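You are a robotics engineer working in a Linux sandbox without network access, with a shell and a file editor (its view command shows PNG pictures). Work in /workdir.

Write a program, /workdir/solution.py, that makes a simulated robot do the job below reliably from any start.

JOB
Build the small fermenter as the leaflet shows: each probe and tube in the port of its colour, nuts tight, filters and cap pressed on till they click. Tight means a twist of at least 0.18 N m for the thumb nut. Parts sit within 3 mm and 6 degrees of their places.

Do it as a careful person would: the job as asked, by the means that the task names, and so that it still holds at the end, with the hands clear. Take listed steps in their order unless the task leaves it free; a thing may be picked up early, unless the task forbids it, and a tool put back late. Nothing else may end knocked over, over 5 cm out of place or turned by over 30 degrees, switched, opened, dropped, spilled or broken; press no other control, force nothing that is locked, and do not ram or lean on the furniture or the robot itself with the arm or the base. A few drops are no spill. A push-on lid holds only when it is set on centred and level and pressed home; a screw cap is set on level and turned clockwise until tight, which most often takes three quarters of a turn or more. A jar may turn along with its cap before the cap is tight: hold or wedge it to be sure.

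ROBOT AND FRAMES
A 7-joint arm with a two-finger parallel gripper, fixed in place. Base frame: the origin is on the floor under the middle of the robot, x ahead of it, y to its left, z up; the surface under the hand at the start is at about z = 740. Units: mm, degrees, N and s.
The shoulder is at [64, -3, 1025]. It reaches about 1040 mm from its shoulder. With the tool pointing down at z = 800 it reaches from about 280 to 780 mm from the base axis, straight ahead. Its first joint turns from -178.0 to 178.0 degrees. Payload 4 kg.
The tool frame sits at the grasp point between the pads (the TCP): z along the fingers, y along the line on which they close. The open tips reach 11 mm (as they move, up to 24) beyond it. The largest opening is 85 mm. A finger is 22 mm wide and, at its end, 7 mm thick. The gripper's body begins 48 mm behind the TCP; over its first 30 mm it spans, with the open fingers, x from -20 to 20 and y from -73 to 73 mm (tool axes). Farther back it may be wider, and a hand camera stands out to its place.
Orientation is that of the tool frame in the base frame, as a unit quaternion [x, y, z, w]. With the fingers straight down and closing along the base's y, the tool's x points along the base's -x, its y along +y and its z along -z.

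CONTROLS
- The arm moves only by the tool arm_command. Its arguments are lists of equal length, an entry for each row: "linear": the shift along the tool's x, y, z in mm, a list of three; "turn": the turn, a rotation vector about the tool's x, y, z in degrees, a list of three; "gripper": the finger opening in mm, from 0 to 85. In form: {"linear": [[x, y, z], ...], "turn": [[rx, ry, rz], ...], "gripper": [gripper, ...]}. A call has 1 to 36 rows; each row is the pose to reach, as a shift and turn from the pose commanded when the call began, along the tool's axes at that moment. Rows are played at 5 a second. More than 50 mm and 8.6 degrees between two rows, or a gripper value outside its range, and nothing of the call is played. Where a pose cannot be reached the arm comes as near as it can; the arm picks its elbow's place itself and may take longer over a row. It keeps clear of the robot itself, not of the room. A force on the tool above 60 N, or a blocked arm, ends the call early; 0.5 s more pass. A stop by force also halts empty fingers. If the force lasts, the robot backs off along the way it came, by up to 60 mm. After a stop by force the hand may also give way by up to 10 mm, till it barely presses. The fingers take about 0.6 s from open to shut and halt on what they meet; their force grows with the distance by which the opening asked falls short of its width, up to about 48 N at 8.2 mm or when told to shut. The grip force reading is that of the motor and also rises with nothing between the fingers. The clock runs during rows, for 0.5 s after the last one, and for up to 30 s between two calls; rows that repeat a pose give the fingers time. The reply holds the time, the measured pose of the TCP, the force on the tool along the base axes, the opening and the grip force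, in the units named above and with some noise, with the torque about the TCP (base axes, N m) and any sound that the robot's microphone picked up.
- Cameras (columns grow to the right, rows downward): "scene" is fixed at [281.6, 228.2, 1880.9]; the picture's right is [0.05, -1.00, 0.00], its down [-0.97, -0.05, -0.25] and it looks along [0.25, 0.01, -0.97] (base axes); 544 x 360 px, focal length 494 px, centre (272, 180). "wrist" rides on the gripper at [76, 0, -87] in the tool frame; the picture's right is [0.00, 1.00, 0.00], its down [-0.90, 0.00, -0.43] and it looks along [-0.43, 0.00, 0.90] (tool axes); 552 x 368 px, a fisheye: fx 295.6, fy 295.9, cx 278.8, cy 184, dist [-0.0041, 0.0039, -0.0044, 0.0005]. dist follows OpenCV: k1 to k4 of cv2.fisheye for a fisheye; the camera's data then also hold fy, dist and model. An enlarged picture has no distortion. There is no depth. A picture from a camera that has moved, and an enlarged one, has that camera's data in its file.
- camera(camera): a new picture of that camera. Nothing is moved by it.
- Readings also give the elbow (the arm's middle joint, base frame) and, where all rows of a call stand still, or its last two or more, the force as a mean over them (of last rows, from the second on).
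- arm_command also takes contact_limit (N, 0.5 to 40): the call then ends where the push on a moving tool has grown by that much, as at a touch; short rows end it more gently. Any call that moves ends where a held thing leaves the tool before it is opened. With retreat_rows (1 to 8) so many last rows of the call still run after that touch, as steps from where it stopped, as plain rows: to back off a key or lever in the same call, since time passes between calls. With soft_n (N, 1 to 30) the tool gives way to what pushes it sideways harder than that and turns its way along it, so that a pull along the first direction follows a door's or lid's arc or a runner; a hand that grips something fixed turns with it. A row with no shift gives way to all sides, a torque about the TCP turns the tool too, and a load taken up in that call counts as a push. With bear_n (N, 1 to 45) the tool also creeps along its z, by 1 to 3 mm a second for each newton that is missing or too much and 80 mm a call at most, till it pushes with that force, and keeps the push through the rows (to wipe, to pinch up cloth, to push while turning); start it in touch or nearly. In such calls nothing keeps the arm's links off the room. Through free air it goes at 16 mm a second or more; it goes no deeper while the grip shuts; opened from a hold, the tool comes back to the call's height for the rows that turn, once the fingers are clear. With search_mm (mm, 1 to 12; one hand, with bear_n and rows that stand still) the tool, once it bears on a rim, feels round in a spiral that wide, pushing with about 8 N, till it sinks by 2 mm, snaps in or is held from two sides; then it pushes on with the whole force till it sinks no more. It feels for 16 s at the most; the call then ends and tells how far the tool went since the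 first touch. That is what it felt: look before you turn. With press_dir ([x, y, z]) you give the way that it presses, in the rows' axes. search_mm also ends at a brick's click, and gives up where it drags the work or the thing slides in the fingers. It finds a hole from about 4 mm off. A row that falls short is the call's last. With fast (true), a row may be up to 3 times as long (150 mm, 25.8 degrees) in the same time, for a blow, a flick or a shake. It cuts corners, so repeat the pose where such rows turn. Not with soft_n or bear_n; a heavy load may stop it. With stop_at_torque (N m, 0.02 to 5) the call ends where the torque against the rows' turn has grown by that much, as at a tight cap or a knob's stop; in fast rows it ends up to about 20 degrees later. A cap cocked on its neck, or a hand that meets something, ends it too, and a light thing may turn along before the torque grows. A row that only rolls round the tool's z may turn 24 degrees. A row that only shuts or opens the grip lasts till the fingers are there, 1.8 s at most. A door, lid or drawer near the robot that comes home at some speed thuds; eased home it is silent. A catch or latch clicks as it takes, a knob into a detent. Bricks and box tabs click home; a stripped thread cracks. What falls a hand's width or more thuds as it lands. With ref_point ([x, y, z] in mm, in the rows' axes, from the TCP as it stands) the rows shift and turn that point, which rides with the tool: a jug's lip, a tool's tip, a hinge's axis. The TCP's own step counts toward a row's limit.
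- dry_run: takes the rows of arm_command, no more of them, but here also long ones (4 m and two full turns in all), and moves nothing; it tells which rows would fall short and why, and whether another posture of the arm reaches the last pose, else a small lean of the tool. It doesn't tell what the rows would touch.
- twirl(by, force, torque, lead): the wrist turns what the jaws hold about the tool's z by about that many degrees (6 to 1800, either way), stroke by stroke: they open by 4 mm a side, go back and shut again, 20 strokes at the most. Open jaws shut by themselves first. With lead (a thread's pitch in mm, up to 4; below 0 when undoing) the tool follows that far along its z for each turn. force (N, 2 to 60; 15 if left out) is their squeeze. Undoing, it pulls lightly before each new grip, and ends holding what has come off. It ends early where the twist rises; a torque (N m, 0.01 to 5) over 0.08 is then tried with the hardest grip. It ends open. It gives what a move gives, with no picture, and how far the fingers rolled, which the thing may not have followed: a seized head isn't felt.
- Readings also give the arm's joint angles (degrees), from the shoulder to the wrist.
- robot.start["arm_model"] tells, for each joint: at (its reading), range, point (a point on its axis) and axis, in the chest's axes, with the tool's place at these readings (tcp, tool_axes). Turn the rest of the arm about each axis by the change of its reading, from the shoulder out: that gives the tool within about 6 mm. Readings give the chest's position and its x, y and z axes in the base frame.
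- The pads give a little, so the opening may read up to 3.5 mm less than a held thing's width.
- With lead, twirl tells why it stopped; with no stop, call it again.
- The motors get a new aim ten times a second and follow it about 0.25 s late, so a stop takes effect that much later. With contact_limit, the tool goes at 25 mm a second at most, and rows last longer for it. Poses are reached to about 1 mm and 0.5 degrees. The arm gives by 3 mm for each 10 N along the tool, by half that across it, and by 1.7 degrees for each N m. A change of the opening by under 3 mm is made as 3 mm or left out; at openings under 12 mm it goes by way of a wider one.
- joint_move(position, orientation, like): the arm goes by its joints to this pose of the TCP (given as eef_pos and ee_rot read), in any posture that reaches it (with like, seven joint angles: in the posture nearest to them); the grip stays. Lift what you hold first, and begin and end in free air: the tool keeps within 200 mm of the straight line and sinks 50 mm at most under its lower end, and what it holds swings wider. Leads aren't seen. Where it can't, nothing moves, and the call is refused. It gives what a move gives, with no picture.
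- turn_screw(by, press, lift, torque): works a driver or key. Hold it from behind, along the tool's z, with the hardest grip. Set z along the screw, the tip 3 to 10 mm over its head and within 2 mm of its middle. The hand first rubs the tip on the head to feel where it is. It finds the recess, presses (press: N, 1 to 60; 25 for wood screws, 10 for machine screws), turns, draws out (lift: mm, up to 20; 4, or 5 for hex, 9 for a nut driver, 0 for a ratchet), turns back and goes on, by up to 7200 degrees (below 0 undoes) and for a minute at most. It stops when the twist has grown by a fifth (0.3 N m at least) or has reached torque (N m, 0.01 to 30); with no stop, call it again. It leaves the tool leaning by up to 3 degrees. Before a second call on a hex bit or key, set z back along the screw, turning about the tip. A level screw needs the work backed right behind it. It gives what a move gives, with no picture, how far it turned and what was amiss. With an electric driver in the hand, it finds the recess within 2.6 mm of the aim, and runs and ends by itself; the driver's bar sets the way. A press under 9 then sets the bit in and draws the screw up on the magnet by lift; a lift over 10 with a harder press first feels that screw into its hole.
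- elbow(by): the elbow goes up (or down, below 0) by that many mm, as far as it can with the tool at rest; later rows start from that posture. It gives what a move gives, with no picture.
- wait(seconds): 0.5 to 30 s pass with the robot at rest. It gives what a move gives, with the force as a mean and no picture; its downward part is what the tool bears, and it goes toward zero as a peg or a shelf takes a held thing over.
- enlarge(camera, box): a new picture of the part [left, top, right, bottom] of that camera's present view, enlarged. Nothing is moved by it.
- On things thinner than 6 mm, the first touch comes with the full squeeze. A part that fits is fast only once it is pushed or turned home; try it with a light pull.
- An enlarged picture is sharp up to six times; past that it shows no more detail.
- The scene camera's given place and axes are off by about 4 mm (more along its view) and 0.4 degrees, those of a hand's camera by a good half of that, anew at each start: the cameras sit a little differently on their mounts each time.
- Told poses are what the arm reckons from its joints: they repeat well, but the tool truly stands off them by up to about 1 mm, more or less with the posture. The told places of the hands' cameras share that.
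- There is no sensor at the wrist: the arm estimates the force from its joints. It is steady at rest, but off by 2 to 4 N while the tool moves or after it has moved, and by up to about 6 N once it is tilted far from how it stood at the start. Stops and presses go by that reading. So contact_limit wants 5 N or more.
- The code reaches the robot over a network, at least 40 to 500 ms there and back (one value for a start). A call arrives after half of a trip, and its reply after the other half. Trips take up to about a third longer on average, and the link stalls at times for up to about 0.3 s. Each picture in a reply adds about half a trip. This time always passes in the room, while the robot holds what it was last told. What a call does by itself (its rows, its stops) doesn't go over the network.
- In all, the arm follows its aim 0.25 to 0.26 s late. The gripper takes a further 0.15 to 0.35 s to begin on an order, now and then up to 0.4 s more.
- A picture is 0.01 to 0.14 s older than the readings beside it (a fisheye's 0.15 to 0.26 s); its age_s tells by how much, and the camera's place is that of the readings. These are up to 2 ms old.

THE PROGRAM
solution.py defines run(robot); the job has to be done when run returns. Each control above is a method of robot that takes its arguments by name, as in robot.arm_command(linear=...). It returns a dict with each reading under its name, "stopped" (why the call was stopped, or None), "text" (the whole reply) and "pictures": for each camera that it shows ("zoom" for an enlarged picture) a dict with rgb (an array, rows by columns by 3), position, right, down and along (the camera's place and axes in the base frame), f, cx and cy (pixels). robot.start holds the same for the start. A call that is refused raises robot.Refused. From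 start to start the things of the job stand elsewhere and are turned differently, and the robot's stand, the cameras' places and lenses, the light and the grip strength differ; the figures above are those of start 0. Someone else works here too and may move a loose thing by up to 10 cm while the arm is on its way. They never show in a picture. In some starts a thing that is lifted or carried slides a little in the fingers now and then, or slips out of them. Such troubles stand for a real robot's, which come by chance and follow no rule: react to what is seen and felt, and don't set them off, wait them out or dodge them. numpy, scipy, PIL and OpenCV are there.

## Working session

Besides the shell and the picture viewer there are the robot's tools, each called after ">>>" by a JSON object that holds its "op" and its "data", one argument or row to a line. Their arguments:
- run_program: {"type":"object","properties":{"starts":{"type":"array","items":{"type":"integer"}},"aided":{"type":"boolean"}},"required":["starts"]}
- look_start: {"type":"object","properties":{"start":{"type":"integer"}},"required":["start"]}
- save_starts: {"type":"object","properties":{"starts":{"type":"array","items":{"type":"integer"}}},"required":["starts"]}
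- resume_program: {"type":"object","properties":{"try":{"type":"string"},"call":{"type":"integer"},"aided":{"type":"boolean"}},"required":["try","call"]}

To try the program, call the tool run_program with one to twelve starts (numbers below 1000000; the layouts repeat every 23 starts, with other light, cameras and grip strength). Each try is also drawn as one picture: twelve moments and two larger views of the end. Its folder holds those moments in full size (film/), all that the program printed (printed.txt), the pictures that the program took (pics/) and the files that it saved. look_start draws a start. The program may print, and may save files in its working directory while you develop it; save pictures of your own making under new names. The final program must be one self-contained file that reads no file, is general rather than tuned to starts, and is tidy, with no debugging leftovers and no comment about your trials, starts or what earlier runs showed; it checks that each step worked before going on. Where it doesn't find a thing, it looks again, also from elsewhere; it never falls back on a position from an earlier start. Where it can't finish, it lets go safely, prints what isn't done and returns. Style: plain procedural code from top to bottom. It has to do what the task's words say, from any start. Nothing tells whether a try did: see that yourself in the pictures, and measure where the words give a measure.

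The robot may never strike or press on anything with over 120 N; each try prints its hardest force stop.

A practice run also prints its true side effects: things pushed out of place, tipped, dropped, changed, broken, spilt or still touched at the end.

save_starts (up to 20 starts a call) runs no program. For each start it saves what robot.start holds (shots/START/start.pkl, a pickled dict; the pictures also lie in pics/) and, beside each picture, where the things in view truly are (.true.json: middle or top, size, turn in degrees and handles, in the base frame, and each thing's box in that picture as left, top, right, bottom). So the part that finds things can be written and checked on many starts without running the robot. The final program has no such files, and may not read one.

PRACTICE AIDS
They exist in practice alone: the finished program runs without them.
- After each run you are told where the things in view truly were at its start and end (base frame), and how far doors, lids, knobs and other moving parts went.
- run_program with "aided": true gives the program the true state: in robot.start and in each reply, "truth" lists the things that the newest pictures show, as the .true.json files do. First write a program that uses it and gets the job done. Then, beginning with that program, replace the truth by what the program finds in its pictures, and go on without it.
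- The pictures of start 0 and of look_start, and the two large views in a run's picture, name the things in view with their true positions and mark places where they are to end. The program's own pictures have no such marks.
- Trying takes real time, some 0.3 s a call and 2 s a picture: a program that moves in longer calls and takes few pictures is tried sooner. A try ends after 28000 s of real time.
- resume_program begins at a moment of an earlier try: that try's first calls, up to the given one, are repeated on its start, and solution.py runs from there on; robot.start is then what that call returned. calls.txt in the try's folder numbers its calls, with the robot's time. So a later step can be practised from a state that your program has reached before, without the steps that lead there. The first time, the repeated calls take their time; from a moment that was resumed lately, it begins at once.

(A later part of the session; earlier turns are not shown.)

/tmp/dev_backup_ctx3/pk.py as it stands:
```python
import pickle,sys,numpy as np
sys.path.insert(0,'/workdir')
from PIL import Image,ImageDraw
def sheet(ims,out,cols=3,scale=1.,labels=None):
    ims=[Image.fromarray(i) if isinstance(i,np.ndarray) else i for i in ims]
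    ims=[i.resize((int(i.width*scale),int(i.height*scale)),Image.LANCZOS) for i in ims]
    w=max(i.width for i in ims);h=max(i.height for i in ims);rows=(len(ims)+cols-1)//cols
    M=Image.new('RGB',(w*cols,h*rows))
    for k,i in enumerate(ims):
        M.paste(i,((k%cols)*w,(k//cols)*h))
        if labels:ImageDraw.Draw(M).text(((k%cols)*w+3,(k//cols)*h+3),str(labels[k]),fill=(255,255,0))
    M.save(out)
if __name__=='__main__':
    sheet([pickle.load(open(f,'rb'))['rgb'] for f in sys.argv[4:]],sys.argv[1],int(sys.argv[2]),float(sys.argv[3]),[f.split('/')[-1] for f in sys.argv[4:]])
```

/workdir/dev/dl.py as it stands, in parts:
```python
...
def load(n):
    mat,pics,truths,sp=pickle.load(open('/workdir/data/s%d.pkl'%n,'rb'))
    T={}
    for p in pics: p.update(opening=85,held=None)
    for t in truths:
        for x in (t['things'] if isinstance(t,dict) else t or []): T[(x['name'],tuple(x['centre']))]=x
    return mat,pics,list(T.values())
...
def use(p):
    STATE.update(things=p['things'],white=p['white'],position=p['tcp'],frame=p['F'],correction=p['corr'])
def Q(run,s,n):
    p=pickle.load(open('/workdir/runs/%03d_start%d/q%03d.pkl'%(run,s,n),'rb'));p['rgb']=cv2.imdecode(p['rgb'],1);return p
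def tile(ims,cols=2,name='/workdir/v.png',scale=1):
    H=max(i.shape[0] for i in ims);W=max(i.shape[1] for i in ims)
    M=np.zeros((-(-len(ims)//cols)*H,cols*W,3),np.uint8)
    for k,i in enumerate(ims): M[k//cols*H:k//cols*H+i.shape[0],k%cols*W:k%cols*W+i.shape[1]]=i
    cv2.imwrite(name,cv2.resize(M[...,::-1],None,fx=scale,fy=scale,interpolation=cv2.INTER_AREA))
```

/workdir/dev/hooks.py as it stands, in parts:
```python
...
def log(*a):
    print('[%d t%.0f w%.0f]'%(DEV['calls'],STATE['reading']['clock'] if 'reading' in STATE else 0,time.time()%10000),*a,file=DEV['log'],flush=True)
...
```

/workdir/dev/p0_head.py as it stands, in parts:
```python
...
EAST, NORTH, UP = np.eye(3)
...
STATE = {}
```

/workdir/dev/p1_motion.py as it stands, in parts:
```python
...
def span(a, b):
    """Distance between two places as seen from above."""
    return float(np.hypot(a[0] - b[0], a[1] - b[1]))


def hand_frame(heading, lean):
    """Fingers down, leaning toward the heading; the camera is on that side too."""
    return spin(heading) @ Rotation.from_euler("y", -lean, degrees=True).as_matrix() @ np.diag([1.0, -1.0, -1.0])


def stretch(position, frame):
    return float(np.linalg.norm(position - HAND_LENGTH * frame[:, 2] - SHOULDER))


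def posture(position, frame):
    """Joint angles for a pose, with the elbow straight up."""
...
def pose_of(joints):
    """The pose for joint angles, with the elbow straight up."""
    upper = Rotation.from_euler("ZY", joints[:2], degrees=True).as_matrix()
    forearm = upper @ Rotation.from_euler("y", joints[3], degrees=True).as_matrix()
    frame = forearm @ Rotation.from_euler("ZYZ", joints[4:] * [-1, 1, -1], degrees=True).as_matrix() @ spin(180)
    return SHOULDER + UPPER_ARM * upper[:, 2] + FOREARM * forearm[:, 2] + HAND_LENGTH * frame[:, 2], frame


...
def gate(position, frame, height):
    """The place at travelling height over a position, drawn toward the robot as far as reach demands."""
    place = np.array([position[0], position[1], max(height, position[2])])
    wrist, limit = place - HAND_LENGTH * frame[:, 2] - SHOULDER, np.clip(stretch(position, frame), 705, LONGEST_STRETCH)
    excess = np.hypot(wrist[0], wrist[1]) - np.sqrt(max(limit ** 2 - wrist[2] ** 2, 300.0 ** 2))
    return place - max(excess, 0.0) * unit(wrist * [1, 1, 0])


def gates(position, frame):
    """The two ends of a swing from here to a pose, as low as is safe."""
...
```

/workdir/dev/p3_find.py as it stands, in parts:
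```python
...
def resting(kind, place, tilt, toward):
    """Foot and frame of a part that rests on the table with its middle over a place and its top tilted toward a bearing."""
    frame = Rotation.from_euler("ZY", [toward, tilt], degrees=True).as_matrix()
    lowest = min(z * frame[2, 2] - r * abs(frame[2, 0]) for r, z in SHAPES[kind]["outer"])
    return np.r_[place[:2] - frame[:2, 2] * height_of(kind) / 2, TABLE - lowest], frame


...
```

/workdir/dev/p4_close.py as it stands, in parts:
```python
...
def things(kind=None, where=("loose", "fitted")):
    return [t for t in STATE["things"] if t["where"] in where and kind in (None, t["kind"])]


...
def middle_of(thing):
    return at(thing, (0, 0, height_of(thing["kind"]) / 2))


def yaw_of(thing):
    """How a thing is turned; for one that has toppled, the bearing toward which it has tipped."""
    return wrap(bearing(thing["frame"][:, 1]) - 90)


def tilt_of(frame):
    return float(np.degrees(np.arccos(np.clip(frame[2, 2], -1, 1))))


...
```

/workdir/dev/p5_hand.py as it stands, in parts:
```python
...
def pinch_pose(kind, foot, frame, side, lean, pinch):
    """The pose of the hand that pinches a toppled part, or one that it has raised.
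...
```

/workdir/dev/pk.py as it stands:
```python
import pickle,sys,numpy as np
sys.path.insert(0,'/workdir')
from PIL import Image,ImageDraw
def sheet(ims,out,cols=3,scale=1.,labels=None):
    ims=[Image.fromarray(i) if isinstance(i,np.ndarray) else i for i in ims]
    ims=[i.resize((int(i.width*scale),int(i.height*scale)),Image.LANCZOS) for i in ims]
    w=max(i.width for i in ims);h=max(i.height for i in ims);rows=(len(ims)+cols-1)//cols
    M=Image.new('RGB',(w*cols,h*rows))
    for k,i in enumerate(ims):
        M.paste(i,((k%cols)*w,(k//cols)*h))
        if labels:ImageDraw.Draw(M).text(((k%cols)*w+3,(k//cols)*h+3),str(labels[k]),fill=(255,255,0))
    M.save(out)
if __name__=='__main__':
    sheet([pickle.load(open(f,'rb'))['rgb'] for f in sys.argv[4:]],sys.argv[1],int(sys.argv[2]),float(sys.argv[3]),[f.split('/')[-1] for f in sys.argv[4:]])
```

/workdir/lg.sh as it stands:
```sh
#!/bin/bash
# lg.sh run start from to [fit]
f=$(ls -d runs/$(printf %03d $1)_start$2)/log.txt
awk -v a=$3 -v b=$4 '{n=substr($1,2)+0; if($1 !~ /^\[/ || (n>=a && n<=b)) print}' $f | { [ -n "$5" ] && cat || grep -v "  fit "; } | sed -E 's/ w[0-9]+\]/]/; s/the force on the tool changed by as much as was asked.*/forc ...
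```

```bash
cd /workdir; cat > dev/c1.py <<'E'
from dl import *
import pickle
st=pickle.load(open(glob.glob('/workdir/shots/*/start.pkl')[0],'rb'))
for j in st['arm_model']['joints']: print(j['range'])
def ck(run,s,name):
    n,S,_=pickle.load(open('/workdir/runs/%03d_start%d/ck_%s.pkl'%(run,s,name),'rb'));return S
for s,qn,kind,take,ckn in ((0,526,'cap',(180,55,(-5,4.5)),'begun'),(1,435,'motor',(180,55,(0,11)),'begun'),(7,505,'blue filter',(0,-10,(-1.5,9.5)),'begun')):
    STATE.update(ck(28,s,ckn));p=Q(28,s,qn);use(p);STATE['held']=None
    t=[t for t in STATE['things'] if t['kind']==kind][0]
    print(kind,t['foot'],tilt_of(t['frame']),yaw_of(t))
    pos,fr=pinch_pose(kind,t['foot'],t['frame'],*take)
    if s==7: fr=hand_frame(-90,58);pos=np.array([343,331,760.])
    for h in (0,60,200,260,320):
        g=gate(pos+h*UP,fr,0);print(h,g,posture(g,fr),stretch(g,fr))
    STATE['aim'],STATE['aim_frame']=p['tcp'],p['F'];STATE['opening']=40
    a,b=gates(pos+60*UP,fr);print('gates',a,b,posture(a,p['F']),posture(b,fr))
    way=[pose_of(q)[0] for q in np.linspace(posture(a,p['F']),posture(b,fr),11)]
    print(np.array(way).T)
E
python dev/c1.py; ./lg.sh 28 1 436 470
```

```text
[442 t850] {'cl': 8.0} pos [406.1 409. 765.4] F [-3.8, -0.9, 0.8] M [-0.03, -0.14, 0.68] op 52.5 
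[445 t857] take_toppled motor -> True
[446 t858] REFUSED joint_move it found no way there; nothing moved
[450 t872] REFUSED joint_move it found no way there; nothing moved
[453 t879] REFUSED joint_move it found no way there; nothing moved
[456 t886] EVENT FAILED the arm did not get where it was sent
[459 t894] check_load -> (True, array([28.06, 0.46, 53.9 ]), array([-33.09, -0.24, -46.78]))
[461 t897] {'cl': 10.0} pos [406.2 409.4 766.2] F [-2.7, -0.3, -1.5] M [-0.3, -0.25, 0.47] op 37.2 
[463 t902] ==== step 16 cap
[463 t902] plan_grip cap -> {'cost': 1.3, 'lean': -8.0, 'offset': (0, 0), 'take': 10.0, 'give': 0.0, 'fall': 0.0}
[470 t918] {'cl': 8.0} pos [356.8 37.3 769.1] F [-0.2, 0.4, -1.2] M [-0.07, 0.07, 0.17] op 30.9 Traceback (most recent call last):
  File "/workdir/dev/c1.py", line 4, in <module>
    for j in st['arm_model']['joints']: print(j['range'])
             ~~~~~~~~~~~~~~~^^^^^^^^^^
KeyError: 'joints'
```

```bash
cd /workdir; sed -i "s/^for j in st.*/print(st['arm_model'])/" dev/c1.py; python dev/c1.py
```

```text
{'at': [-42.1, 47.21, -85.39, 86.22, 47.03, 89.17, 137.96], 'range': [[-175.0, 175.0], [-126.0, 126.0], [-175.0, 175.0], [2.0, 145.0], [-175.0, 175.0], [-117.0, 117.0], [-175.0, 175.0]], 'point': [[60.0, 0.0, -128.4], [56.4, -4.0, 0.0], [166.7, -112.2, 142.9], [278.3, -212.5, 290.5], [430.4, -69.8, 292.2], [509.0, 1.2, 290.7], [508.9, 1.4, 123.3]], 'axis': [[0.0, 0.0, 1.0], [0.6705, 0.7419, 0.0], [-0.5445, 0.492, -0.6793], [-0.4485, 0.5136, 0.7315], [-0.7431, -0.669, 0.0141], [-0.6691, 0.7432, -0.0002], [-0.0004, -0.0002, 1.0]], 'slides': [False, False, False, False, False, False, False], 'tcp': [509.0, 1.4, -18.8], 'tool_axes': [[-1.0, 0.0009, -0.0004], [0.0009, 1.0, 0.0002], [0.0004, 0.0002, -1.0]]}
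cap [471.53 202.64 748.5 ] 90.0 74.22441874082719
0 [478.99 229.06 764.03] [  44.11   78.68    0.     43.2    25.51  107.38 -153.49] 684.68904448903
60 [478.99 229.06 824.03] [  44.11   72.83    0.     45.19   26.09  110.86 -151.71] 679.9890411059392
200 [478.99 229.06 964.03] [  44.11   62.84    0.     41.06   29.48  123.37 -144.33] 689.5064289617225
260 [ 478.99  229.06 1024.03] [  44.11   60.6     0.     34.87   32.76  130.59 -138.88] 702.1432360711173
320 [ 478.99  229.06 1084.03] [  44.11   60.6     0.     23.92   39.23  139.47 -129.78] 719.577051010727
gates [ 417.4   182.64 1001.  ] [ 478.99  229.06 1001.  ] [ 27.08   9.94   0.   104.89   0.01  57.11  -0.06] [  44.11   61.27    0.     37.65   31.28  127.67 -141.24]
[[ 417.4   428.88  440.5   451.9   462.6   472.05  479.64  484.72  486.67  484.93  478.99]
 [ 182.64  185.22  186.88  188.24  189.9   192.39  196.16  201.54  208.76  217.94  229.06]
 [1001.    998.46  996.42  995.06  994.47  994.65  995.5   996.86  998.45  999.95 1001.  ]]
motor [436.17 357.49 759.  ] 90.0 120.29006559657842
0 [406.02 409.11 765.85] [  70.85   76.17    0.     49.24   38.73   95.83 -141.51] 669.8242376972614
60 [406.02 409.11 825.85] [  70.85   70.32    0.     50.99   39.06   99.03 -138.91] 665.1834375359923
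200 [406.02 409.11 965.85] [  70.85   59.96    0.     47.11   41.45  109.92 -129.42] 675.2872203428138
260 [ 406.02  409.11 1025.85] [  70.85   57.33    0.     41.59   43.79  115.92 -123.43] 688.3439010580438
320 [ 406.02  409.11 1085.85] [  70.85   56.4     0.     32.6    47.81  122.86 -115.27] 706.2731923903724
gates [ 391.45  360.85 1001.  ] [ 406.02  409.11 1001.  ] [47.5  18.71  0.   93.69  0.13 55.6  -0.32] [  70.85   58.25    0.     44.21   42.68  113.34 -126.1 ]
[[ 391.45  394.5   398.95  404.28  409.87  414.97  418.81  420.57  419.47  414.82  406.02]
 [ 360.85  364.11  366.63  369.02  371.83  375.45  380.12  385.95  392.87  400.7   409.11]
 [1001.    992.23  985.34  980.55  977.98  977.63  979.38  982.98  988.1   994.29 1001.  ]]
blue filter [511.28 380.93 747.93] 68.00000000000001 -153.90247843267974
0 [343. 331. 760.] [  64.51   77.19    0.     50.98   22.31  105.92 -159.4 ] 665.2034800456926
60 [343. 331. 820.] [  64.51   71.06    0.     53.32   22.77  109.42 -157.87] 658.7692094645297
200 [343. 331. 960.] [  64.51   59.85    0.     51.09   25.41  121.7  -151.8 ] 664.9057638319665
260 [ 343.  331. 1020.] [  64.51   56.65    0.     46.64   27.82  128.54 -147.62] 676.4472457262223
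320 [ 343.  331. 1080.] [  64.51   54.83    0.     39.44   31.94  136.38 -141.53] 693.0094355232209
gates [ 464.17  345.38 1018.5 ] [ 343.   331.  1018.5] [40.63 20.84  0.   88.1   0.23 55.21 -0.31] [  64.51   56.72    0.     46.78   27.74  128.36 -147.74]
[[ 464.17  450.93  438.64  427.28  416.68  406.49  396.25  385.4   373.33  359.41  343.  ]
 [ 345.38  345.19  342.65  338.64  334.03  329.61  326.11  324.12  324.1   326.34  331.  ]
 [1018.5  1003.65  992.24  984.45  980.29  979.68  982.4   988.13  996.43 1006.75 1018.5 ]]
```

```bash
cd /workdir; ./lg.sh 28 0 120 215 | sed -E "s/array\(//g; s/\]\)/]/g" | cut -c1-230 | uniq
```

```text
[121 t241] check_load -> (True, [-4.24, -0.28, 41.04], [ 6.05, 0.04, -56.98])
[123 t244] {'cl': 9.0} pos [602.7 161.6 891.5] F [-1.4, 1.5, -0.4] M [-0.28, -0.1, -0.03] op 29.6 
[123 t247] insert -> True
[126 t251] resight -> True
[127 t251] in_place plate -> True
[127 t251] confirm plate -> True
[127 t251] == checkpoint 05
[127 t251] ==== step 6 nut
[127 t251] plan_grip nut -> {'cost': 0.5, 'lean': 0.0, 'offset': (0, 0), 'take': 20.0, 'give': 10.0, 'fall': 0.0}
[134 t261] {'cl': 8.0} pos [397.2 190.4 767.1] F [-1.0, 0.1, -0.1] M [0.06, -0.22, 0.02] op 40.0 
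[137 t267] take nut -> True
[140 t269] {} pos [460.7 159.8 952.4] F [-0.1, 0.9, -0.9] M [-0.1, -0.09, -0.02] op 45.6 heard: thud
[141 t271] EVENT drop 0.1
[148 t276] examine nut -> [(0.64, [443., 172.], 90), (0.62, [457., 175.], 90), (0.62, [457., 175.], 90)]
[151 t282] seek nut -> 0.62 [449.93 174.1 753. ] tilt 90 toward -168 | truth thumb nut [450.0, 175.0, 753.0] 90
[151 t282] plan_raising nut -> {'cost': [10.6], 'take': [ 0., -5., 0., 11.], 'give': [100.], 'lean': [-5.], 'foot': [520.3, 338.6, 753. ], 'axis': [-0.2, 1. , 
[158 t299] {'cl': 8.0} pos [444.4 172.8 765.6] F [-0.2, 0.9, -2.0] M [-0.15, -0.18, -0.02] op 39.6 
[161 t305] take_toppled nut -> True
[165 t315] check_load -> (True, [-12.58, -0.35, 14.52], [57.06, -0.17, -5.25])
[167 t318] {'cl': 10.0} pos [518.4 352.3 765.4] F [0.3, 0.4, -0.6] M [-0.02, -0.17, -0.03] op 25.2 
[176 t331] examine nut -> [(0.5, [528., 355.], 90), (0.5, [530., 341.], 90), (0.37, [531., 348.], 90)]
[179 t336] seek nut -> 0.59 [529.33 348.24 753. ] tilt 90 toward -80 | truth thumb nut [529.0, 348.0, 753.0] 90
[179 t336] plan_raising nut -> {'cost': [7.4], 'take': [180., 0., 0., 11.], 'give': [-60.], 'lean': [-0.], 'foot': [537.8, 354.5, 753. ], 'axis': [-0.5, 0.9, 0
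[186 t349] {'cl': 8.0} pos [529.5 343.2 765.7] F [0.9, 1.2, -1.4] M [-0.17, 0.01, 0.15] op 40.4 
[189 t355] take_toppled nut -> True
[193 t367] check_load -> (True, [12.28, -0.33, 13.64], [-57.3 , 0.01, -0.59])
[195 t370] {'cl': 10.0} pos [531.8 365.1 765.9] F [1.1, 0.6, 1.5] M [-0.01, -0.01, 0.0] op 26.0 
[204 t385] examine nut -> [(0.51, [534., 368.], 90), (0.49, [541., 355.], 90), (0.37, [539., 358.], 0)]
[207 t390] seek nut -> 0.58 [536.77 361.12 753. ] tilt 90 toward -61 | truth thumb nut [537.0, 361.0, 753.0] 90
[207 t390] plan_raising nut -> {'cost': [7.5], 'take': [180., 0., 0., 11.], 'give': [-60.], 'lean': [-0.], 'foot': [537.8, 354.5, 753. ], 'axis': [-0.5, 0.9, 0
[214 t403] {'cl': 8.0} pos [539. 357.1 765.4] F [-0.3, 0.5, -1.8] M [-0.05, -0.05, 0.14] op 40.0 
```

```bash
cd /workdir; python sm.py 28 | cut -c1-1500
```

```text
0 survey FA |sha@59 THUD <drop 0.5> seek.73/90(90) noplan <FAILED no way> ..|nut@127 THUD <drop 0.1> seek.62/90(90) R R seek.59/90(90) R R seek.58/90(90) R R seek.58/90(90) R R seek.58/90(90) R R seek.61/90(90) R R seek.60/90(90) <FAILED not taken> |pur@319 THUD <drop 0.4> seek.54/88(88) noplan <FAILED no way> |yel@343 THUD <drop 0.2> seek.48/88(82) noplan <FAILED no way> |red@367 <drop 0.5> seek.00/0(0) <FAILED not found> ...|mot@478 c12 THUD <drop 0.3> seek.69/90(90) noplan <FAILED no way> |cap@502 THUD <drop 0.5> seek.51/90(0) R R <FAILED the arm did not get where it was sent> |whi@538 THUD <drop 0.3> seek.79/0(90) i *23 |blu@597 THUD <drop 0.1> seek.60/68(0) R R seek.64/68(0) R R seek.96/0(0) s SEARCH 
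1 survey FA ..|sle@100 THUD <drop 0.1> seek.90/0(0) i ...|nut@208 THUD <drop 0.2> seek.60/0(180) i ......|mot@376 THUD <drop 0.1> seek.57/90(90) R R seek.60/90(90) R R <FAILED the arm did not get where it was sent> |cap@463 THUD <drop 0.6> seek.00/0(0) <FAILED not found> |whi@515 take! seek.82/0(90) THUD <drop 0.0> seek.78/0(180) i *27 |blu@588 s *36 
2 survey FA ..|sle@103 THUD <drop 0.4> seek.33/90(1) noplan <FAILED no way> |imp@173 i in_place! in_place! in_place! in_place! confirm! seek.00/0(0) .|pla@273 s SEARCH s i |nut@309 THUD <drop 0.5> seek.00/0(0) <FAILED not found> .|yel@393 THUD <drop 0.1> seek.00/0(0) <FAILED not found> |red@442 <drop 0.6> seek.00/0(84) <FAILED not found> |con@489 THUD <drop 0.1> seek.00/0(2) <FAILED not found> ..|mot@598 THUD <drop 0.2> seek.63/90(90) R R seek.67/90(90) R R SLIP THUD seek.67/90(90) R R seek.66/90(90) R R SLIP THUD seek.66/90(90) R R seek.82/0(0) i |cap@780 THUD <drop 0.6> seek.33/0(1) take! seek.33/0(1) take! seek.33/0(1) take! seek.33/0(1) take! seek.33/0(1) take! seek.33/0(1) take! seek.33/0(1) <FAILED not taken> |blu@924 THUD <drop 0.7> seek.00/0(1) <FAILED not found> 
3 survey FA |sha@59 THUD <drop 0.5> seek.61/90(90) R R seek.64/90(90) R R SLIP THUD seek.58/90(90) R R s SEARCH i ....|pla@247 SLIP seek.94/0(0) i |nut@292 THUD <drop 0.1> seek.59/90(90) R R seek.67/0(0) i .|yel@383 THUD <drop 0.3> seek.55/88(84) noplan <FAILED no way> ...|spa@470 THUD <drop 0.3> seek.47/87(98) noplan <FAILED no way> |mot@500 THUD <drop 0.4> seek.64/90(90) R R seek.63/90(90) R R seek.74/0(0) i |cap@598 THUD <drop 0.7> seek.33/0(0) c39 take! seek.00/0(0) <FAILED not found> |whi@660 s SEARCH *30 
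4 survey FA .....|pla@164 s SEARCH s s SEARCH s i |nut@211 THUD <drop 0.6> seek.67/0(0) s SEARCH |pur@254 SLIP seek.00/0(0) <FAILED not found> .|red@316 THUD <drop 0.0> seek.40/88(116) noplan <FAILED no way> |con@368 THUD <drop 0.3> seek.50/90(90) noplan <FAILED no way> ..|mot@434 THUD <drop 0.6> seek.61/90(90) R R seek.77/0(0) i |cap@530 THUD <drop 0.1> seek.78/0(0) s load! SEARCH *28 |blu@593 THUD <drop 0.7> seek.53/68(0) noplan <FAILED no way> 
5 survey FA ..|sle@100 THUD <drop 0.1> seek.92/0(0) i ...|nut@208 s SEARCH ..|red@275 THUD <drop 0.7> seek.68/88(88) R R i |con@320 THUD <drop 0.6> seek.53/90(90) noplan <FAILED no way> |har@344 THUD <drop 0.7> seek.00/0(0) <FAILED not found> |spa@403 c13 THUD <drop 0.4> seek.53/87(87) noplan <FAILED no way> |mot@427 THUD <drop 0.5> seek.67/90(90) R R seek.65/90(90) R R seek.76/0(0) i 
6 survey FA |sha@60 s SEARCH s s SEARCH s FA s SEARCH s insert! FA i |imp@143 take! seek.70/0(0) i |sle@174 c16 i ..|pla@237 aside i |nut@280 THUD THUD <drop 0.5> seek.00/0(0) <FAILED not found> ...|con@408 THUD <drop 0.1> seek.00/0(0) <FAILED not found> .|spa@494 SLIP seek.00/0(3) <FAILED not found> |mot@553 THUD <drop 0.4> seek.68/90(90) R R SLIP THUD seek.62/90(90) R R SLIP seek.60/90(90) R R seek.77/0(0) i |cap@689 THUD <drop 0.5> seek.00/0(0) <FAILED not found> 
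7 survey FA |sha@59 THUD <drop 0.1> seek.60/90(54) noplan <FAILED no way> .|pla@103 s |nut@127 s SEARCH ......|mot@275 SLIP THUD seek.71/0(0) i |cap@313 THUD <drop 0.4> seek.39/90(84) R R seek.58/90(0) R R seek.82/0(0) s load! SEARCH *0 |whi@418 c14 THUD <drop 0.1> seek.81/0(0) i SEARCH *29 |blu@482 THUD <drop 0.8> seek.59/68(0) R R <FAILED the arm did not get where it was sent> 
```

```bash
cd /workdir; for s in 2 6; do grep -n -B3 -A1 "left the tool" runs/028_start$s/log.txt | grep -v "  fit" | sed -E "s/array\(//g; s/\]\)/]/g" | cut -c1-330; echo; done
```

```text
624-[658 t1239 w2930]     arm_command {'contact_limit': 8.0} pos [379.4 323.3 766.4] F [-1.9, 0.3, 1.1] M [-0.13, -0.24, 0.02] op 52.1 
625-[661 t1246 w2933] take_toppled motor -> True 15.5s
626-[662 t1248 w2936] REFUSED joint_move it found no way there; nothing moved
627:[663 t1248 w2937]     arm_command {} pos [381.  318.1 998.5] F [-1.4, 1.2, 1.5] M [-0.31, 0.0, -0.14] op 28.0 heard: thud | stopped in row 4: the held thing left the tool; the commanded pose is now the measured one
--
668-[709 t1335 w3023]     arm_command {'contact_limit': 8.0} pos [402.3 254.4 768.2] F [0.3, 1.1, 1.0] M [-0.33, -0.19, 0.01] op 52.5 
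669-[712 t1342 w3027] take_toppled motor -> True 13.6s
670:[714 t1344 w3033]     joint_move {} pos [390.5 241.9 990. ] F [0.0, 0.4, 0.8] M [-0.18, 0.02, -0.12] op 28.3 heard: thud, thud | stopped: the held thing left the tool; the commanded pose is now the measured one

486-[494 t878 w2519] plan_grip sparger -> {'cost': 5.8, 'lean': 10.0, 'offset': (0, 0), 'take': 320.0, 'give': 0.0, 'fall': 0.0} 4.9s
488-[501 t889 w2526]     arm_command {'contact_limit': 8.0} pos [754.6 -50.  873.8] F [0.5, -2.1, 0.8] M [0.18, 0.3, 0.26] op 32.4 
489:[504 t894 w2529]     arm_command {} pos [754.9 -49.9 912.5] F [0.2, -0.6, 0.4] M [-0.01, 0.21, 0.1] op 8.4 stopped in row 6: the held thing left the tool; the commanded pose is now the measured one
--
592-[605 t1075 w2771] REFUSED joint_move it found no way there; nothing moved
593-[609 t1087 w2784] REFUSED joint_move it found no way there; nothing moved
594-[612 t1095 w2792] REFUSED joint_move it found no way there; nothing moved
595:[613 t1095 w2795]     arm_command {} pos [ 329.5  418.8 1005.9] F [-1.1, 0.0, 2.3] M [0.01, -0.2, 0.13] op 28.5 out of reach, approached as far as the arm can: row 12 (row 12: joint 6 at its end (1 is at the shoulder); short by 12.0 mm and 3.0 degrees) | heard: thud | stopped in row 12: the held thing left the tool; the comm
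--
612-[624 t1116 w2816] REFUSED joint_move it found no way there; nothing moved
614-[630 t1124 w2823]     arm_command {'contact_limit': 8.0} pos [385.  451.7 769.9] F [0.7, -2.2, 1.5] M [0.47, 0.0, 0.09] op 52.5 
615:[633 t1129 w2826]     arm_command {} pos [385.3 451.5 796.3] F [0.5, -1.0, 2.7] M [0.14, -0.11, 0.24] op 28.5 stopped in row 4: the held thing left the tool; the commanded pose is now the measured one
```

```bash
cd /workdir; ./lg.sh 28 0 690 760 | sed -E "s/array\(//g; s/\]\)/]/g" | cut -c1-230 | uniq | tail -32; echo; ./lg.sh 28 7 375 417 fit | cut -c1-200 | grep -v "f3[0-6]\|f39" | tail -50
```

```text
[691 t1301] seek blue filter -> 0.96 [263.36 540.47 753.25] tilt 0 toward 0 | truth impeller [421.0, 414.0, 749.0] 0
[691 t1301] plan_grip blue filter -> {'cost': 0.1, 'lean': 0.0, 'offset': (0, 0), 'take': 70.0, 'give': 10.0, 'fall': 0.0}
[698 t1314] {'cl': 8.0} pos [262.3 539.9 772.4] F [0.0, 0.6, -0.4] M [-0.03, 0.0, 0.12] op 40.4 
[701 t1319] take blue filter -> True
[705 t1326] check_load -> (True, [ 0.84, -0.33, 32.58], [ -0.46, -0.02, -57.3 ])
[706 t1326] resight -> True
[708 t1331] {'cl': 9.0} pos [587.7 195.4 926.3] F [-1.0, -2.1, -1.9] M [0.21, -0.22, 0.05] op 26.0 heard: snap | stopped in row 5: force
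[709 t1333] check_load -> (True, [ 0.89, -0.35, 32.54], [ -0.48, 0.1 , -57.3 ])
[710 t1333] {'bear_n': 12.0, 'search_mm': 4.0, 'press_dir': [0.007998141709443352, 0.000268389345624859, 0.9999679783354841]} pos [587.8 198.5 919.5] F [-1.1, -9.9, 8.5] M [-0.35, -0.28, 0.13] op 26.0
[710 t1352] insert -> True
[713 t1356] resight -> True
[714 t1356] in_place blue filter -> True
[714 t1356] confirm blue filter -> True
[714 t1356] == checkpoint 18
[717 t1362] END

[376 t746] take_toppled cap -> True
[380 t759] fit f380_184 [432.92 121.87 761.25] d [ 0.15 0.11 -0.48] tilt [0.5 0.58] yaw 160.5 s 0.12
[380 t759] fit f380_185 [432.2 121.47 762.92] d [ 0.1 -0.71 0.05] tilt [ 0.12 -0.03] yaw 160.0 s 0.54
[380 t759] check_load -> (True, array([ 2.02, 0.45, 30.89]), array([-32.71, 0.09, -47.05]))
[382 t762] {'cl': 10.0} pos [448.7 115.9 767.3] F [0.1, 1.5, 5.3] M [-0.47, -0.2, 0.07] op 16.8 
[392 t775] examine cap -> [(0.93, array([434., 121.]), 0), (0.93, array([434., 121.]), 0), (0.93, array([434., 121.]), 0)]
[395 t782] seek cap -> 0.82 [434.24 121.41 749. ] tilt 0 toward 0 | truth impeller [388.0, 227.0, 749.0] 0
[395 t782] plan_grip cap -> {'cost': 0.7, 'lean': 0.0, 'offset': (0, 0), 'take': 20.0, 'give': 70.0, 'fall': 0.0}
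[400 t791] fit f400_200 [433.77 121.5 740. ] d [-0.46 0.08 0. ] tilt [0. 0.] yaw 0.0 s 0.68
[402 t793] {'cl': 8.0} pos [434.2 121.2 768.6] F [-2.0, 1.4, 2.4] M [-0.24, -0.29, -0.03] op 31.1 
[405 t799] take cap -> True
[409 t806] fit f409_201 [592.81 199.54 918.9 ] d [-0.1 -0.81 -0.02] tilt [0.15 0.21] yaw 49.9 s 0.60
[409 t806] fit f409_202 [592.84 199.59 918.97] d [0.12 0.31 0.34] tilt [0.12 0.2 ] yaw 49.9 s 0.60
[409 t806] check_load -> (True, array([-1.16, 0.14, 28.92]), array([ 0.02, 0.46, -57.3 ]))
[410 t806] fit f410_203 [604.99 233.97 740. ] d [-0.53 -0.49 0. ] tilt [0. 0.] yaw -170.3 s 0.57
[410 t806] fit f410_204 [604.96 233.99 740. ] d [-0.56 -0.47 0. ] tilt [0. 0.] yaw -170.3 s 0.57
[410 t806] fit f410_205 [605.47 230.67 740. ] d [-0.05 -3.79 0. ] tilt [0. 0.] yaw -167.5 s 0.25
[410 t806] resight -> True
[412 t809] {'cl': 9.0} pos [592. 200.3 922.8] F [-0.7, 1.9, 2.5] M [-0.28, -0.13, 0.06] op 16.5 stopped in row 5: force
[413 t811] fit f413_206 [592.32 199.95 894.03] d [0.02 0.19 0.24] tilt [0.26 0.12] yaw 50.0 s 0.25
[413 t811] fit f413_207 [592.37 200. 894.07] d [0.14 0.31 0.31] tilt [ 0.08 -0.09] yaw 50.0 s 0.24
[413 t811] check_load -> (False, array([-1.16, 0.14, 28.92]), array([ 0.02, 0.46, -57.3 ]))
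[414 t811] {'bear_n': 12.0, 'search_mm': 4.0, 'press_dir': [-0.00028275423224153695, -0.007967604336946509, 0.9999682181605445]} pos [591.5 199.5 916.6] F [1.5, 0.9, 0.1] M [-0.03, 0.06, 0.17] op 16.5
[414 t816] insert -> True
[417 t819] fit f417_208 [604.94 234.28 740. ] d [-0.04 0.31 0. ] tilt [0. 0.] yaw -170.3 s 0.55
[417 t819] fit f417_209 [604.97 234.28 740. ] d [-0.02 0.31 0. ] tilt [0. 0.] yaw -170.2 s 0.55
[417 t819] fit f417_210 [605.45 231.05 740. ] d [ 0.46 -2.92 0. ] tilt [0. 0.] yaw -167.6 s 0.24
[417 t819] resight -> True
```

```bash
cd /workdir; grep -h "snap" runs/02[468]_start*/log.txt | sed -E 's/ w[0-9]+\]/]/; s/arm_command//; s/ +/ /g' | cut -c1-170 | awk '{print}' | head -100; grep -n "^\[710\|^\[708" runs/028_start0/log.txt | cut -c1-700;  ./lg.sh 28 7 417 430
```

```text
[729 t1276] {'contact_limit': 16.0} pos [581.5 129.6 916.7] F [0.2, 0.1, 0.9] M [-0.09, -0.14, 0.13] op 16.8 heard: snap
[775 t1338] {} pos [640.1 157.5 965.3] F [-3.6, -1.3, 21.7] M [0.05, 0.2, 0.0] op 12.4 heard: snap
[793 t1370] {'contact_limit': 9.0} pos [587.4 195. 922.3] F [0.0, 0.6, 0.1] M [0.07, -0.28, -0.14] op 25.6 heard: snap | stopped in row 5: the force on the tool changed b
[766 t1382] {} pos [607.1 214.1 929.3] F [-5.1, -2.4, 21.4] M [-0.13, 0.2, 0.11] op 0.0 heard: snap
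[803 t1432] {} pos [555.6 174.6 965.5] F [-5.6, -1.7, 24.4] M [-0.01, 0.12, 0.01] op 11.5 heard: snap
[863 t1495] {} pos [734.7 232.1 931.3] F [-3.0, -1.7, 13.7] M [0.41, -0.08, -0.09] op 0.0 heard: snap
[900 t1544] {} pos [683.4 199.1 966.5] F [-3.9, -1.3, 21.1] M [0.26, 0.18, -0.18] op 12.4 heard: snap
[939 t1603] {} pos [738.6 164.5 932.3] F [-4.9, -1.4, 24.3] M [0.31, 0.07, -0.02] op 11.5 heard: snap
[748 t1422] {} pos [651. 145.8 929.4] F [0.5, -0.6, 14.2] M [-0.24, 0.35, 0.06] op 0.0 heard: snap
[787 t1481] {} pos [718.8 172.7 967.1] F [-0.3, 0.1, 24.3] M [-0.48, 0.51, 0.1] op 12.2 heard: snap
[824 t1541] {} pos [659.5 208.8 931.2] F [-4.4, 0.6, 22.4] M [-0.49, 0.19, 0.07] op 12.9 heard: snap
[737 t1399] {'contact_limit': 9.0} pos [635.1 187.7 916.6] F [-0.8, 0.1, 1.3] M [0.07, -0.26, 0.11] op 16.8 heard: snap
[777 t1455] {} pos [690.6 232.6 967.2] F [-2.5, -2.5, 20.8] M [0.18, -0.02, -0.09] op 12.4 heard: snap
[816 t1514] {} pos [623. 252. 931.1] F [-5.4, -0.4, 25.9] M [-0.04, -0.14, -0.05] op 12.4 heard: snap
[751 t1302] {} pos [649.9 190.7 930.2] F [-2.7, -2.3, 16.7] M [0.09, 0.25, 0.24] op 0.0 heard: snap
[787 t1355] {} pos [623.4 248.2 966. ] F [-2.3, -3.3, 20.8] M [0.13, 0.54, 0.09] op 12.3 heard: snap
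[834 t1419] {} pos [587.6 196. 931.7] F [-0.4, -2.1, 18.6] M [-0.05, 0.5, 0.21] op 11.7 heard: snap
[757 t1440] {} pos [713.3 74. 926.9] F [2.7, -0.9, -1.9] M [0.13, 0.27, 0.14] op 16.8 heard: snap
[800 t1503] {} pos [694.1 133.6 967. ] F [0.1, -0.3, 17.1] M [0.1, 0.33, 0.2] op 12.5 heard: snap
[824 t1541] {'contact_limit': 14.0} pos [649.2 78. 921.9] F [1.3, -1.0, 0.4] M [0.34, 0.17, 0.29] op 25.9 heard: snap | stopped in row 6: the force on the tool changed by
[752 t1390] {'contact_limit': 14.0} pos [584. 74.4 921.9] F [2.3, -0.4, -0.7] M [0.15, 0.36, 0.05] op 16.8 heard: snap | stopped in row 6: the force on the tool changed b
[800 t1453] {} pos [638.3 107.6 965.8] F [-2.9, -1.4, 25.0] M [0.03, 0.38, 0.17] op 12.4 heard: snap
[869 t1547] {} pos [583.1 138.5 931.5] F [-2.1, -1.4, 16.0] M [0.12, 0.36, 0.27] op 12.4 heard: snap
[693 t1407] {} pos [625.9 105. 929. ] F [-7.0, 0.4, 24.8] M [0.09, -0.07, -0.2] op 0.0 heard: snap
[731 t1469] {} pos [648.9 45. 965.2] F [-7.0, -0.4, 31.2] M [-0.11, 0.24, -0.22] op 11.5 heard: snap
[755 t1508] {'contact_limit': 14.0} pos [688.1 95.1 922. ] F [-0.5, 1.3, 1.9] M [-0.24, -0.03, -0.15] op 25.6 heard: snap | stopped in row 6: the force on the tool change
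[736 t1579] {} pos [596.4 182.8 929.6] F [-1.2, -1.3, 15.0] M [-0.13, 0.49, 0.04] op 0.0 heard: snap
[777 t1648] {} pos [648.7 218.8 965.8] F [0.1, -3.2, 17.0] M [0.24, 0.63, 0.04] op 12.5 heard: snap
[826 t1730] {} pos [592.3 246.4 931.2] F [-4.4, -3.1, 26.4] M [-0.37, 0.85, -0.02] op 9.2 heard: snap
[728 t1302] {} pos [565.8 -15. 929.1] F [-5.7, -1.9, 21.4] M [0.32, -0.17, -0.13] op 0.0 heard: snap
[766 t1355] {} pos [623.4 11.5 965.3] F [-5.6, -2.6, 33.2] M [0.35, 0.31, -0.12] op 12.4 heard: snap
[813 t1422] {} pos [571.8 48.5 931. ] F [-6.6, -2.2, 24.6] M [0.33, 0.19, -0.18] op 12.7 heard: snap
[703 t1344] {'contact_limit': 14.0} pos [602.1 128.9 922.8] F [-1.3, 2.5, -0.1] M [-0.11, -0.37, 0.02] op 16.8 heard: snap | stopped in row 6: the force on the tool chang
[743 t1401] {} pos [659.4 161.7 965.5] F [-4.5, 1.8, 17.2] M [-0.34, 0.05, 0.1] op 12.5 heard: snap
[815 t1508] {} pos [605.3 194.2 931.1] F [-4.2, -0.9, 26.1] M [-0.33, 0.2, 0.12] op 12.8 heard: snap
[697 t1374] {} pos [570.1 117.7 929.1] F [-3.8, -0.9, 14.0] M [-0.36, -0.08, 0.25] op 0.0 heard: snap
[733 t1428] {} pos [624.9 150.7 965.4] F [-5.7, -0.2, 24.4] M [-0.29, 0.13, 0.16] op 12.4 heard: snap
[779 t1504] {} pos [570.5 182.6 931.1] F [-2.6, 1.3, 16.6] M [-0.38, -0.04, 0.27] op 12.4 heard: snap
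[716 t1593] {} pos [624. 48. 928.6] F [-2.0, -2.8, 26.5] M [0.31, 0.55, 0.17] op 0.0 heard: snap
[765 t1677] {} pos [679.1 79.5 964.8] F [-3.9, -2.4, 26.8] M [0.23, 0.34, 0.17] op 11.5 heard: snap
[814 t1765] {} pos [625.1 113. 930.6] F [-3.1, -2.6, 27.6] M [0.09, 0.59, 0.22] op 12.5 heard: snap
[907 t1724] {} pos [594.4 201.1 929.5] F [-1.7, -0.4, 15.7] M [-0.17, 0.0, 0.02] op 0.0 heard: snap
[946 t1788] {} pos [642.1 241.6 965.3] F [-6.1, -0.3, 31.8] M [-0.33, 0.12, -0.09] op 12.3 heard: snap
[992 t1862] {} pos [583.2 264.4 931.1] F [-3.5, -0.7, 19.4] M [-0.27, -0.06, -0.02] op 12.3 heard: snap
[666 t1415] {} pos [616.4 -27.2 929. ] F [-5.6, -0.1, 24.7] M [0.16, -0.03, 0.04] op 0.0 heard: snap
[702 t1471] {} pos [671.2 5.2 965.5] F [-4.1, -1.6, 23.4] M [0.25, 0.06, -0.04] op 11.5 heard: snap
[668 t1225] {} pos [648.5 -40.6 928.9] F [-1.0, 0.1, 14.5] M [-0.03, 0.45, -0.02] op 0.0 heard: snap
[706 t1281] {} pos [607.8 7.8 965.1] F [-1.9, 1.5, 30.9] M [-0.23, 0.8, -0.01] op 12.2 heard: snap
[752 t1343] {} pos [585.4 -53. 930.9] F [-2.4, 1.9, 18.1] M [-0.2, 0.45, 0.16] op 12.2 heard: snap
[596 t1128] {} pos [639.9 157.9 965.3] F [-3.4, -1.6, 22.6] M [-0.09, 0.03, 0.0] op 12.0 heard: snap
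[708 t1331] {'contact_limit': 9.0} pos [587.7 195.4 926.3] F [-1.0, -2.1, -1.9] M [0.21, -0.22, 0.05] op 26.0 heard: snap | stopped in row 5: the force on the tool change
[587 t1092] {} pos [556.5 172. 965.5] F [-5.9, -3.7, 26.7] M [0.15, 0.12, 0.22] op 12.4 heard: snap
[626 t1145] {} pos [616.5 150.6 931. ] F [-10.6, -2.2, 35.7] M [-0.03, 0.15, 0.09] op 12.4 heard: snap
[697 t1305] {} pos [595.4 147.1 965.4] F [-3.3, -2.1, 30.0] M [0.1, 0.7, 0.2] op 12.5 heard: snap
[592 t1333] {} pos [623.5 48.8 928.8] F [-1.2, -2.0, 28.3] M [0.06, 0.62, 0.26] op 0.0 heard: snap
[414 t811] {'bear_n': 12.0, 'search_mm': 4.0, 'press_dir': [-0.00028275423224153695, -0.007967604336946509, 0.9999682181605445]} pos [591.5 199.5 916.6] F [1.5, 0.9, 0.1]
[481 t922] {} pos [641. 240.7 965.2] F [-6.5, -0.3, 29.0] M [-0.41, -0.1, 0.04] op 12.3 heard: snap
663:[708 t1331 w2907]     arm_command {'contact_limit': 9.0} pos [587.7 195.4 926.3] F [-1.0, -2.1, -1.9] M [0.21, -0.22, 0.05] op 26.0 heard: snap | stopped in row 5: the force on the tool changed by as much as was asked; the commanded pose now lies on the row's line, as far along as the tool got
667:[710 t1333 w2962]     arm_command {'bear_n': 12.0, 'search_mm': 4.0, 'press_dir': [0.007998141709443352, 0.000268389345624859, 0.9999679783354841]} pos [587.8 198.5 919.5] F [-1.1, -9.9, 8.5] M [-0.35, -0.28, 0.13] op 26.0 the tool went since the first touch: [0.2, 4.0, -1.2]
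668:[710 t1352 w2962] insert -> True 72.1s
[417 t819] resight -> True
[418 t819] in_place cap -> True
[418 t819] confirm cap -> True
[418 t819] == checkpoint 16
[418 t819] ==== step 17 white filter
[418 t819] plan_grip white filter -> {'cost': 14.3, 'lean': 40.0, 'offset': (0, 0), 'take': 50.0, 'give': 350.0, 'fall': 0.0}
[425 t832] {'cl': 8.0} pos [627.7 709.6 774.5] F [-0.4, 2.6, -2.7] M [-0.18, -0.1, 0.22] op 46.5 
[428 t838] take white filter -> True
```

```bash
cd /workdir; cat > dev/c2.py <<'E'
import re,glob,numpy as np
for f in sorted(glob.glob('runs/02[4678]_start*/log.txt')):
    kind='';last=None
    for l in open(f):
        m=re.search(r'==== step \d+ (.*)',l)
        if m: kind=m.group(1)
        m=re.search(r"t(\d+) .*'contact_limit': 8.0} pos \[(.*?)\]",l)
        if m: last=(int(m.group(1)),np.array(m.group(2).split(),float))
        if 'left the tool' in l:
            m=re.search(r"t(\d+) w\d+\] +(\w+) .*?pos \[(.*?)\]",l)
            print(f[5:-8],kind,m.group(2),'dt',int(m.group(1))-last[0],'d',(np.array(m.group(3).split(),float)-last[1]).round(),'THUD' if 'thud' in l else '')
E
python dev/c2.py
```

```text
024_start1 nut arm_command dt 6 d [-1.  0. 26.] 
026_start14 impeller arm_command dt 6 d [ 0. -0. 34.] 
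026_start14 harvest tube arm_command dt 5 d [ 0.  0. 37.] 
026_start14 blue filter arm_command dt 14 d [0. 0. 7.] 
026_start3 impeller arm_command dt 4 d [ 0.  0. 26.] 
026_start3 motor joint_move dt 7 d [ 202. -191.  218.] THUD
026_start4 nut joint_move dt 8 d [132. -87. 194.] THUD
026_start8 blue filter joint_move dt 9 d [  15. -271.  237.] THUD
027_start1  arm_command dt 76 d [ 3.  1. 82.] 
027_start1  joint_move dt 8 d [-162.  309.  201.] THUD
027_start2  arm_command dt 4 d [ 1.  0. 25.] 
027_start3  joint_move dt 7 d [-277.  -73.  243.] THUD
028_start2 motor arm_command dt 9 d [  2.  -5. 232.] THUD
028_start2 motor joint_move dt 9 d [-12. -12. 222.] THUD
028_start3 shaft joint_move dt 7 d [ 16.  11. 185.] THUD
028_start3 plate arm_command dt 6 d [ -7.  -5. 131.] 
028_start4 purple probe arm_command dt 5 d [ 0.  0. 43.] 
028_start6 sparger arm_command dt 5 d [ 0.  0. 39.] 
028_start6 motor arm_command dt 28 d [ 49.  -4. 240.] THUD
028_start6 motor arm_command dt 5 d [ 0. -0. 26.] 
028_start7 motor joint_move dt 9 d [ 25. -60. 215.] THUD
```

```bash
cd /workdir; grep -h -B1 "plan_raising.*None" runs/028_start*/log.txt | grep "] seek" | sed -E 's/ t[0-9]+ w[0-9]+\]/]/' | cut -c1-170; grep -l "plan_raising.*None" runs/028_start*/log.txt; for s in 0 1 2 3 4 5 6 7; do grep -H "] seek.*-> 0.00" runs/028_start$s/log.txt | sed -E 's/ t[0-9]+ w[0-9]+\]/]/; s/runs.028_//; s/.log.txt//' | cut -c1-170; done; cat dev/b8.py; ls runs/028_start0 | grep -v "^[fq][0-9]"
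```

```text
[82] seek shaft -> 0.73 [700.87 117.44 744.  ] tilt 90 toward -129 | truth stirrer shaft [701.0, 121.0, 744.0] 90
[343] seek purple probe -> 0.54 [708.88 134.86 748.13] tilt 88 toward 59 | truth temperature probe [709.0, 135.0, 748.0] 88
[367] seek yellow probe -> 0.48 [658.04  87.34 748.13] tilt 88 toward 42 | truth oxygen probe [659.0, 88.0, 753.0] 82
[502] seek motor -> 0.69 [585.88 540.8  759.  ] tilt 90 toward 152 | truth stirrer motor [587.0, 541.0, 759.0] 90
[173] seek sleeve -> 0.33 [802.09 121.39 749.  ] tilt 90 toward -88 | truth air sparger [781.0, -10.0, 811.0] 1
[407] seek yellow probe -> 0.55 [670.51  18.98 748.13] tilt 88 toward 109 | truth oxygen probe [671.0, 18.0, 751.0] 84
[500] seek sparger -> 0.47 [651.54  12.16 747.08] tilt 87 toward 41 | truth air sparger [651.0, 12.0, 756.0] 98
[368] seek red probe -> 0.40 [692.55 -56.52 748.13] tilt 88 toward 104 | truth acidity probe [695.0, -54.0, 769.0] 116
[392] seek condenser -> 0.50 [673.29 -54.21 751.5 ] tilt 90 toward 24 | truth exhaust condenser [674.0, -55.0, 752.0] 90
[634] seek blue filter -> 0.53 [721.01 541.33 752.9 ] tilt 68 toward 118 | truth thumb nut [641.0, 494.0, 747.0] 0
[344] seek condenser -> 0.53 [755.11 110.61 751.5 ] tilt 90 toward -29 | truth exhaust condenser [755.0, 111.0, 752.0] 90
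[427] seek sparger -> 0.53 [737.58  61.49 747.08] tilt 87 toward 150 | truth air sparger [738.0, 62.0, 747.0] 87
[82] seek shaft -> 0.60 [637.3  132.93 744.  ] tilt 90 toward -69 | truth stirrer shaft [645.0, 133.0, 818.0] 54
runs/028_start0/log.txt
runs/028_start2/log.txt
runs/028_start3/log.txt
runs/028_start4/log.txt
runs/028_start5/log.txt
runs/028_start7/log.txt
start0:[416] seek red probe -> 0.00 [613.01 131.18 801.  ] tilt 0 toward 80 | truth gasket ring [603.0, 161.0, 847.0] 0
start1:[515] seek cap -> 0.00 [587.04 175.92 749.  ] tilt 0 toward -7 | truth gasket ring [592.0, 180.0, 847.0] 0
start2:[253] seek impeller -> 0.00 [673.77 174.64 749.  ] tilt 0 toward -10 | truth fermenter vessel [674.0, 175.0, 808.0] 0
start2:[372] seek nut -> 0.00 [610.94 140.82 747.5 ] tilt 0 toward -10 | truth head plate [673.0, 174.0, 866.0] 0
start2:[442] seek yellow probe -> 0.00 [740.9 -15.4 801. ] tilt 0 toward 2 | truth harvest tube [730.0, -30.0, 803.0] 0
start2:[489] seek red probe -> 0.00 [671.77 139.99 801.  ] tilt 0 toward -30 | truth acidity probe [705.0, 146.0, 871.0] 84
start2:[554] seek condenser -> 0.00 [724.94 -43.28 792.5 ] tilt 0 toward -1 | truth harvest tube [731.0, -28.0, 803.0] 2
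start2:[973] seek blue filter -> 0.00 [664.91 217.2  753.25] tilt 0 toward -65 | truth air sparger [658.0, 209.0, 831.0] 1
start3:[660] seek cap -> 0.00 [572.83 217.12 749.  ] tilt 0 toward 0 | truth exhaust condenser [595.0, 148.0, 883.0] 0
start4:[295] seek purple probe -> 0.00 [ 729.67 -243.07  801.  ] tilt 0 toward -0 | truth temperature probe [729.0, -243.0, 801.0] 0
start5:[403] seek harvest tube -> 0.00 [636.92 200.81 803.  ] tilt 0 toward -22 | truth gasket ring [646.0, 223.0, 847.0] 0
start6:[346] seek nut -> 0.00 [584.56 186.38 747.5 ] tilt 0 toward -27 | truth gasket ring [620.0, 211.0, 847.0] 0
start6:[474] seek condenser -> 0.00 [671.13 -79.21 792.5 ] tilt 0 toward 0 | truth harvest tube [705.0, -70.0, 803.0] 0
start6:[553] seek sparger -> 0.00 [754.77 -49.35 810.5 ] tilt 0 toward 0 | truth air sparger [755.0, -49.0, 811.0] 3
start6:[735] seek cap -> 0.00 [620.79 179.94 749.  ] tilt 0 toward -4 | truth acidity probe [618.0, 174.0, 847.0] 0
# offline feasibility of raising
exec(open('/workdir/dev/dl.py').read())
import copy,os
rng=np.random.default_rng(0)
kinds=sys.argv[1].split(',') if sys.argv[1]!='all' else list(FALLEN)
for kind in kinds:
  out=[];t0=time.time()
  for d in sorted(glob.glob('runs/026_start*'))[:int(sys.argv[2])]:
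    i=[k for k,s in enumerate(STEPS) if s[0]==kind][0]
    f=d+('/ck_%02d.pkl'%(i-1) if i else '/ck_begun.pkl')
    if not os.path.exists(f): continue
    STATE.update(pickle.load(open(f,'rb'))[1]);th=things(kind,('loose',))[0];step=STEPS[i]
    while True:
        a=rng.uniform();pl=a*th['foot']+(1-a)*seat_of(step)+np.r_[rng.normal(0,50,2),0]
        ft,F=resting(kind,pl,rng.choice(FALLEN[kind][0]),rng.uniform(0,360))
        C=np.array(obstacles(but=th));g=dict(kind=kind,foot=ft,frame=F)
        if min(np.min(np.hypot(C[:,0]-c[0],C[:,1]-c[1])-C[:,3]-c[3]) for c in columns_of(g))>1 and pl[0]<STATE['mat'][1]: break
    th.update(foot=ft,frame=F);seq=['%d@%d'%(tilt_of(F),span(pl,SHOULDER))]
    for k in range(4):
        p=plan_raising(th,step)
        if not p: seq.append('NONE');break
        t=np.degrees(np.arccos(np.clip(p['axis'][2],-1,1)))
        seq.append('%d(c%.0f s%d l%d m%.0f)'%(t,p['cost'],p['take'][0],p['take'][1],min(11-abs(p['take'][2][0]),p['take'][2][1])))
        if t<1: break
        th.update(foot=p['foot'],frame=Rotation.from_euler('ZY',[p['give']-p['take'][0],t],degrees=True).as_matrix())
    out.append('>'.join(seq))
  print(kind,'%.0fs'%(time.time()-t0));print('   '+'\n   '.join(out))
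calls.txt
ck_04.pkl
ck_05.pkl
ck_12.pkl
ck_13.pkl
ck_14.pkl
ck_17.pkl
ck_18.pkl
ck_begun.pkl
film
film.png
log.txt
pics
printed.txt
solution.py
```

```bash
cd /workdir; cat > dev/c3.py <<'E'
from dl import *
CASES=[(0,82,'shaft'),(0,343,'purple probe'),(0,367,'yellow probe'),(0,502,'motor'),(3,407,'yellow probe'),(3,500,'sparger'),(4,368,'red probe'),(4,392,'condenser'),(4,634,'blue filter'),(5,344,'condenser'),(5,427,'sparger'),(7,82,'shaft')]
def ck(run,s,name):
    n,S,_=pickle.load(open('/workdir/runs/%03d_start%d/ck_%s.pkl'%(run,s,name),'rb'));return S
def case(s,n,kind):
    STATE.update(ck(28,s,'begun'));p=Q(28,s,n);use(p);STATE['held']=None
    l=[x for x in open('/workdir/runs/028_start%d/log.txt'%s) if x.startswith('[%d '%n) and '] seek' in x][0]
    import re
    m=re.search(r'\[([^\]]*)\] tilt (\d+) toward (-?\d+)',l[5:].split('->')[1])
    mid=np.array(m.group(1).split(),float)
    t=min(things(kind,('loose',)),key=lambda t:span(middle_of(t),mid))
    f,F=resting(kind,mid,float(m.group(2)),float(m.group(3)));t.update(foot=f,frame=F)
    return p,t
if __name__=='__main__':
  ims=[]
  for s,n,kind in CASES:
    p,t=case(s,n,kind)
    ims.append(cv2.resize(Q(28,s,[k for k in range(n-3,n-9,-1) if glob.glob('/workdir/runs/028_start%d/q%03d.pkl'%(s,k))][-1])['rgb'],(400,400)))
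    cv2.putText(ims[-1],'%d %s'%(s,kind),(5,20),0,.6,(255,0,255),2)
  tile(ims,4)
E
python dev/c3.py
```

```text
(no output)
```

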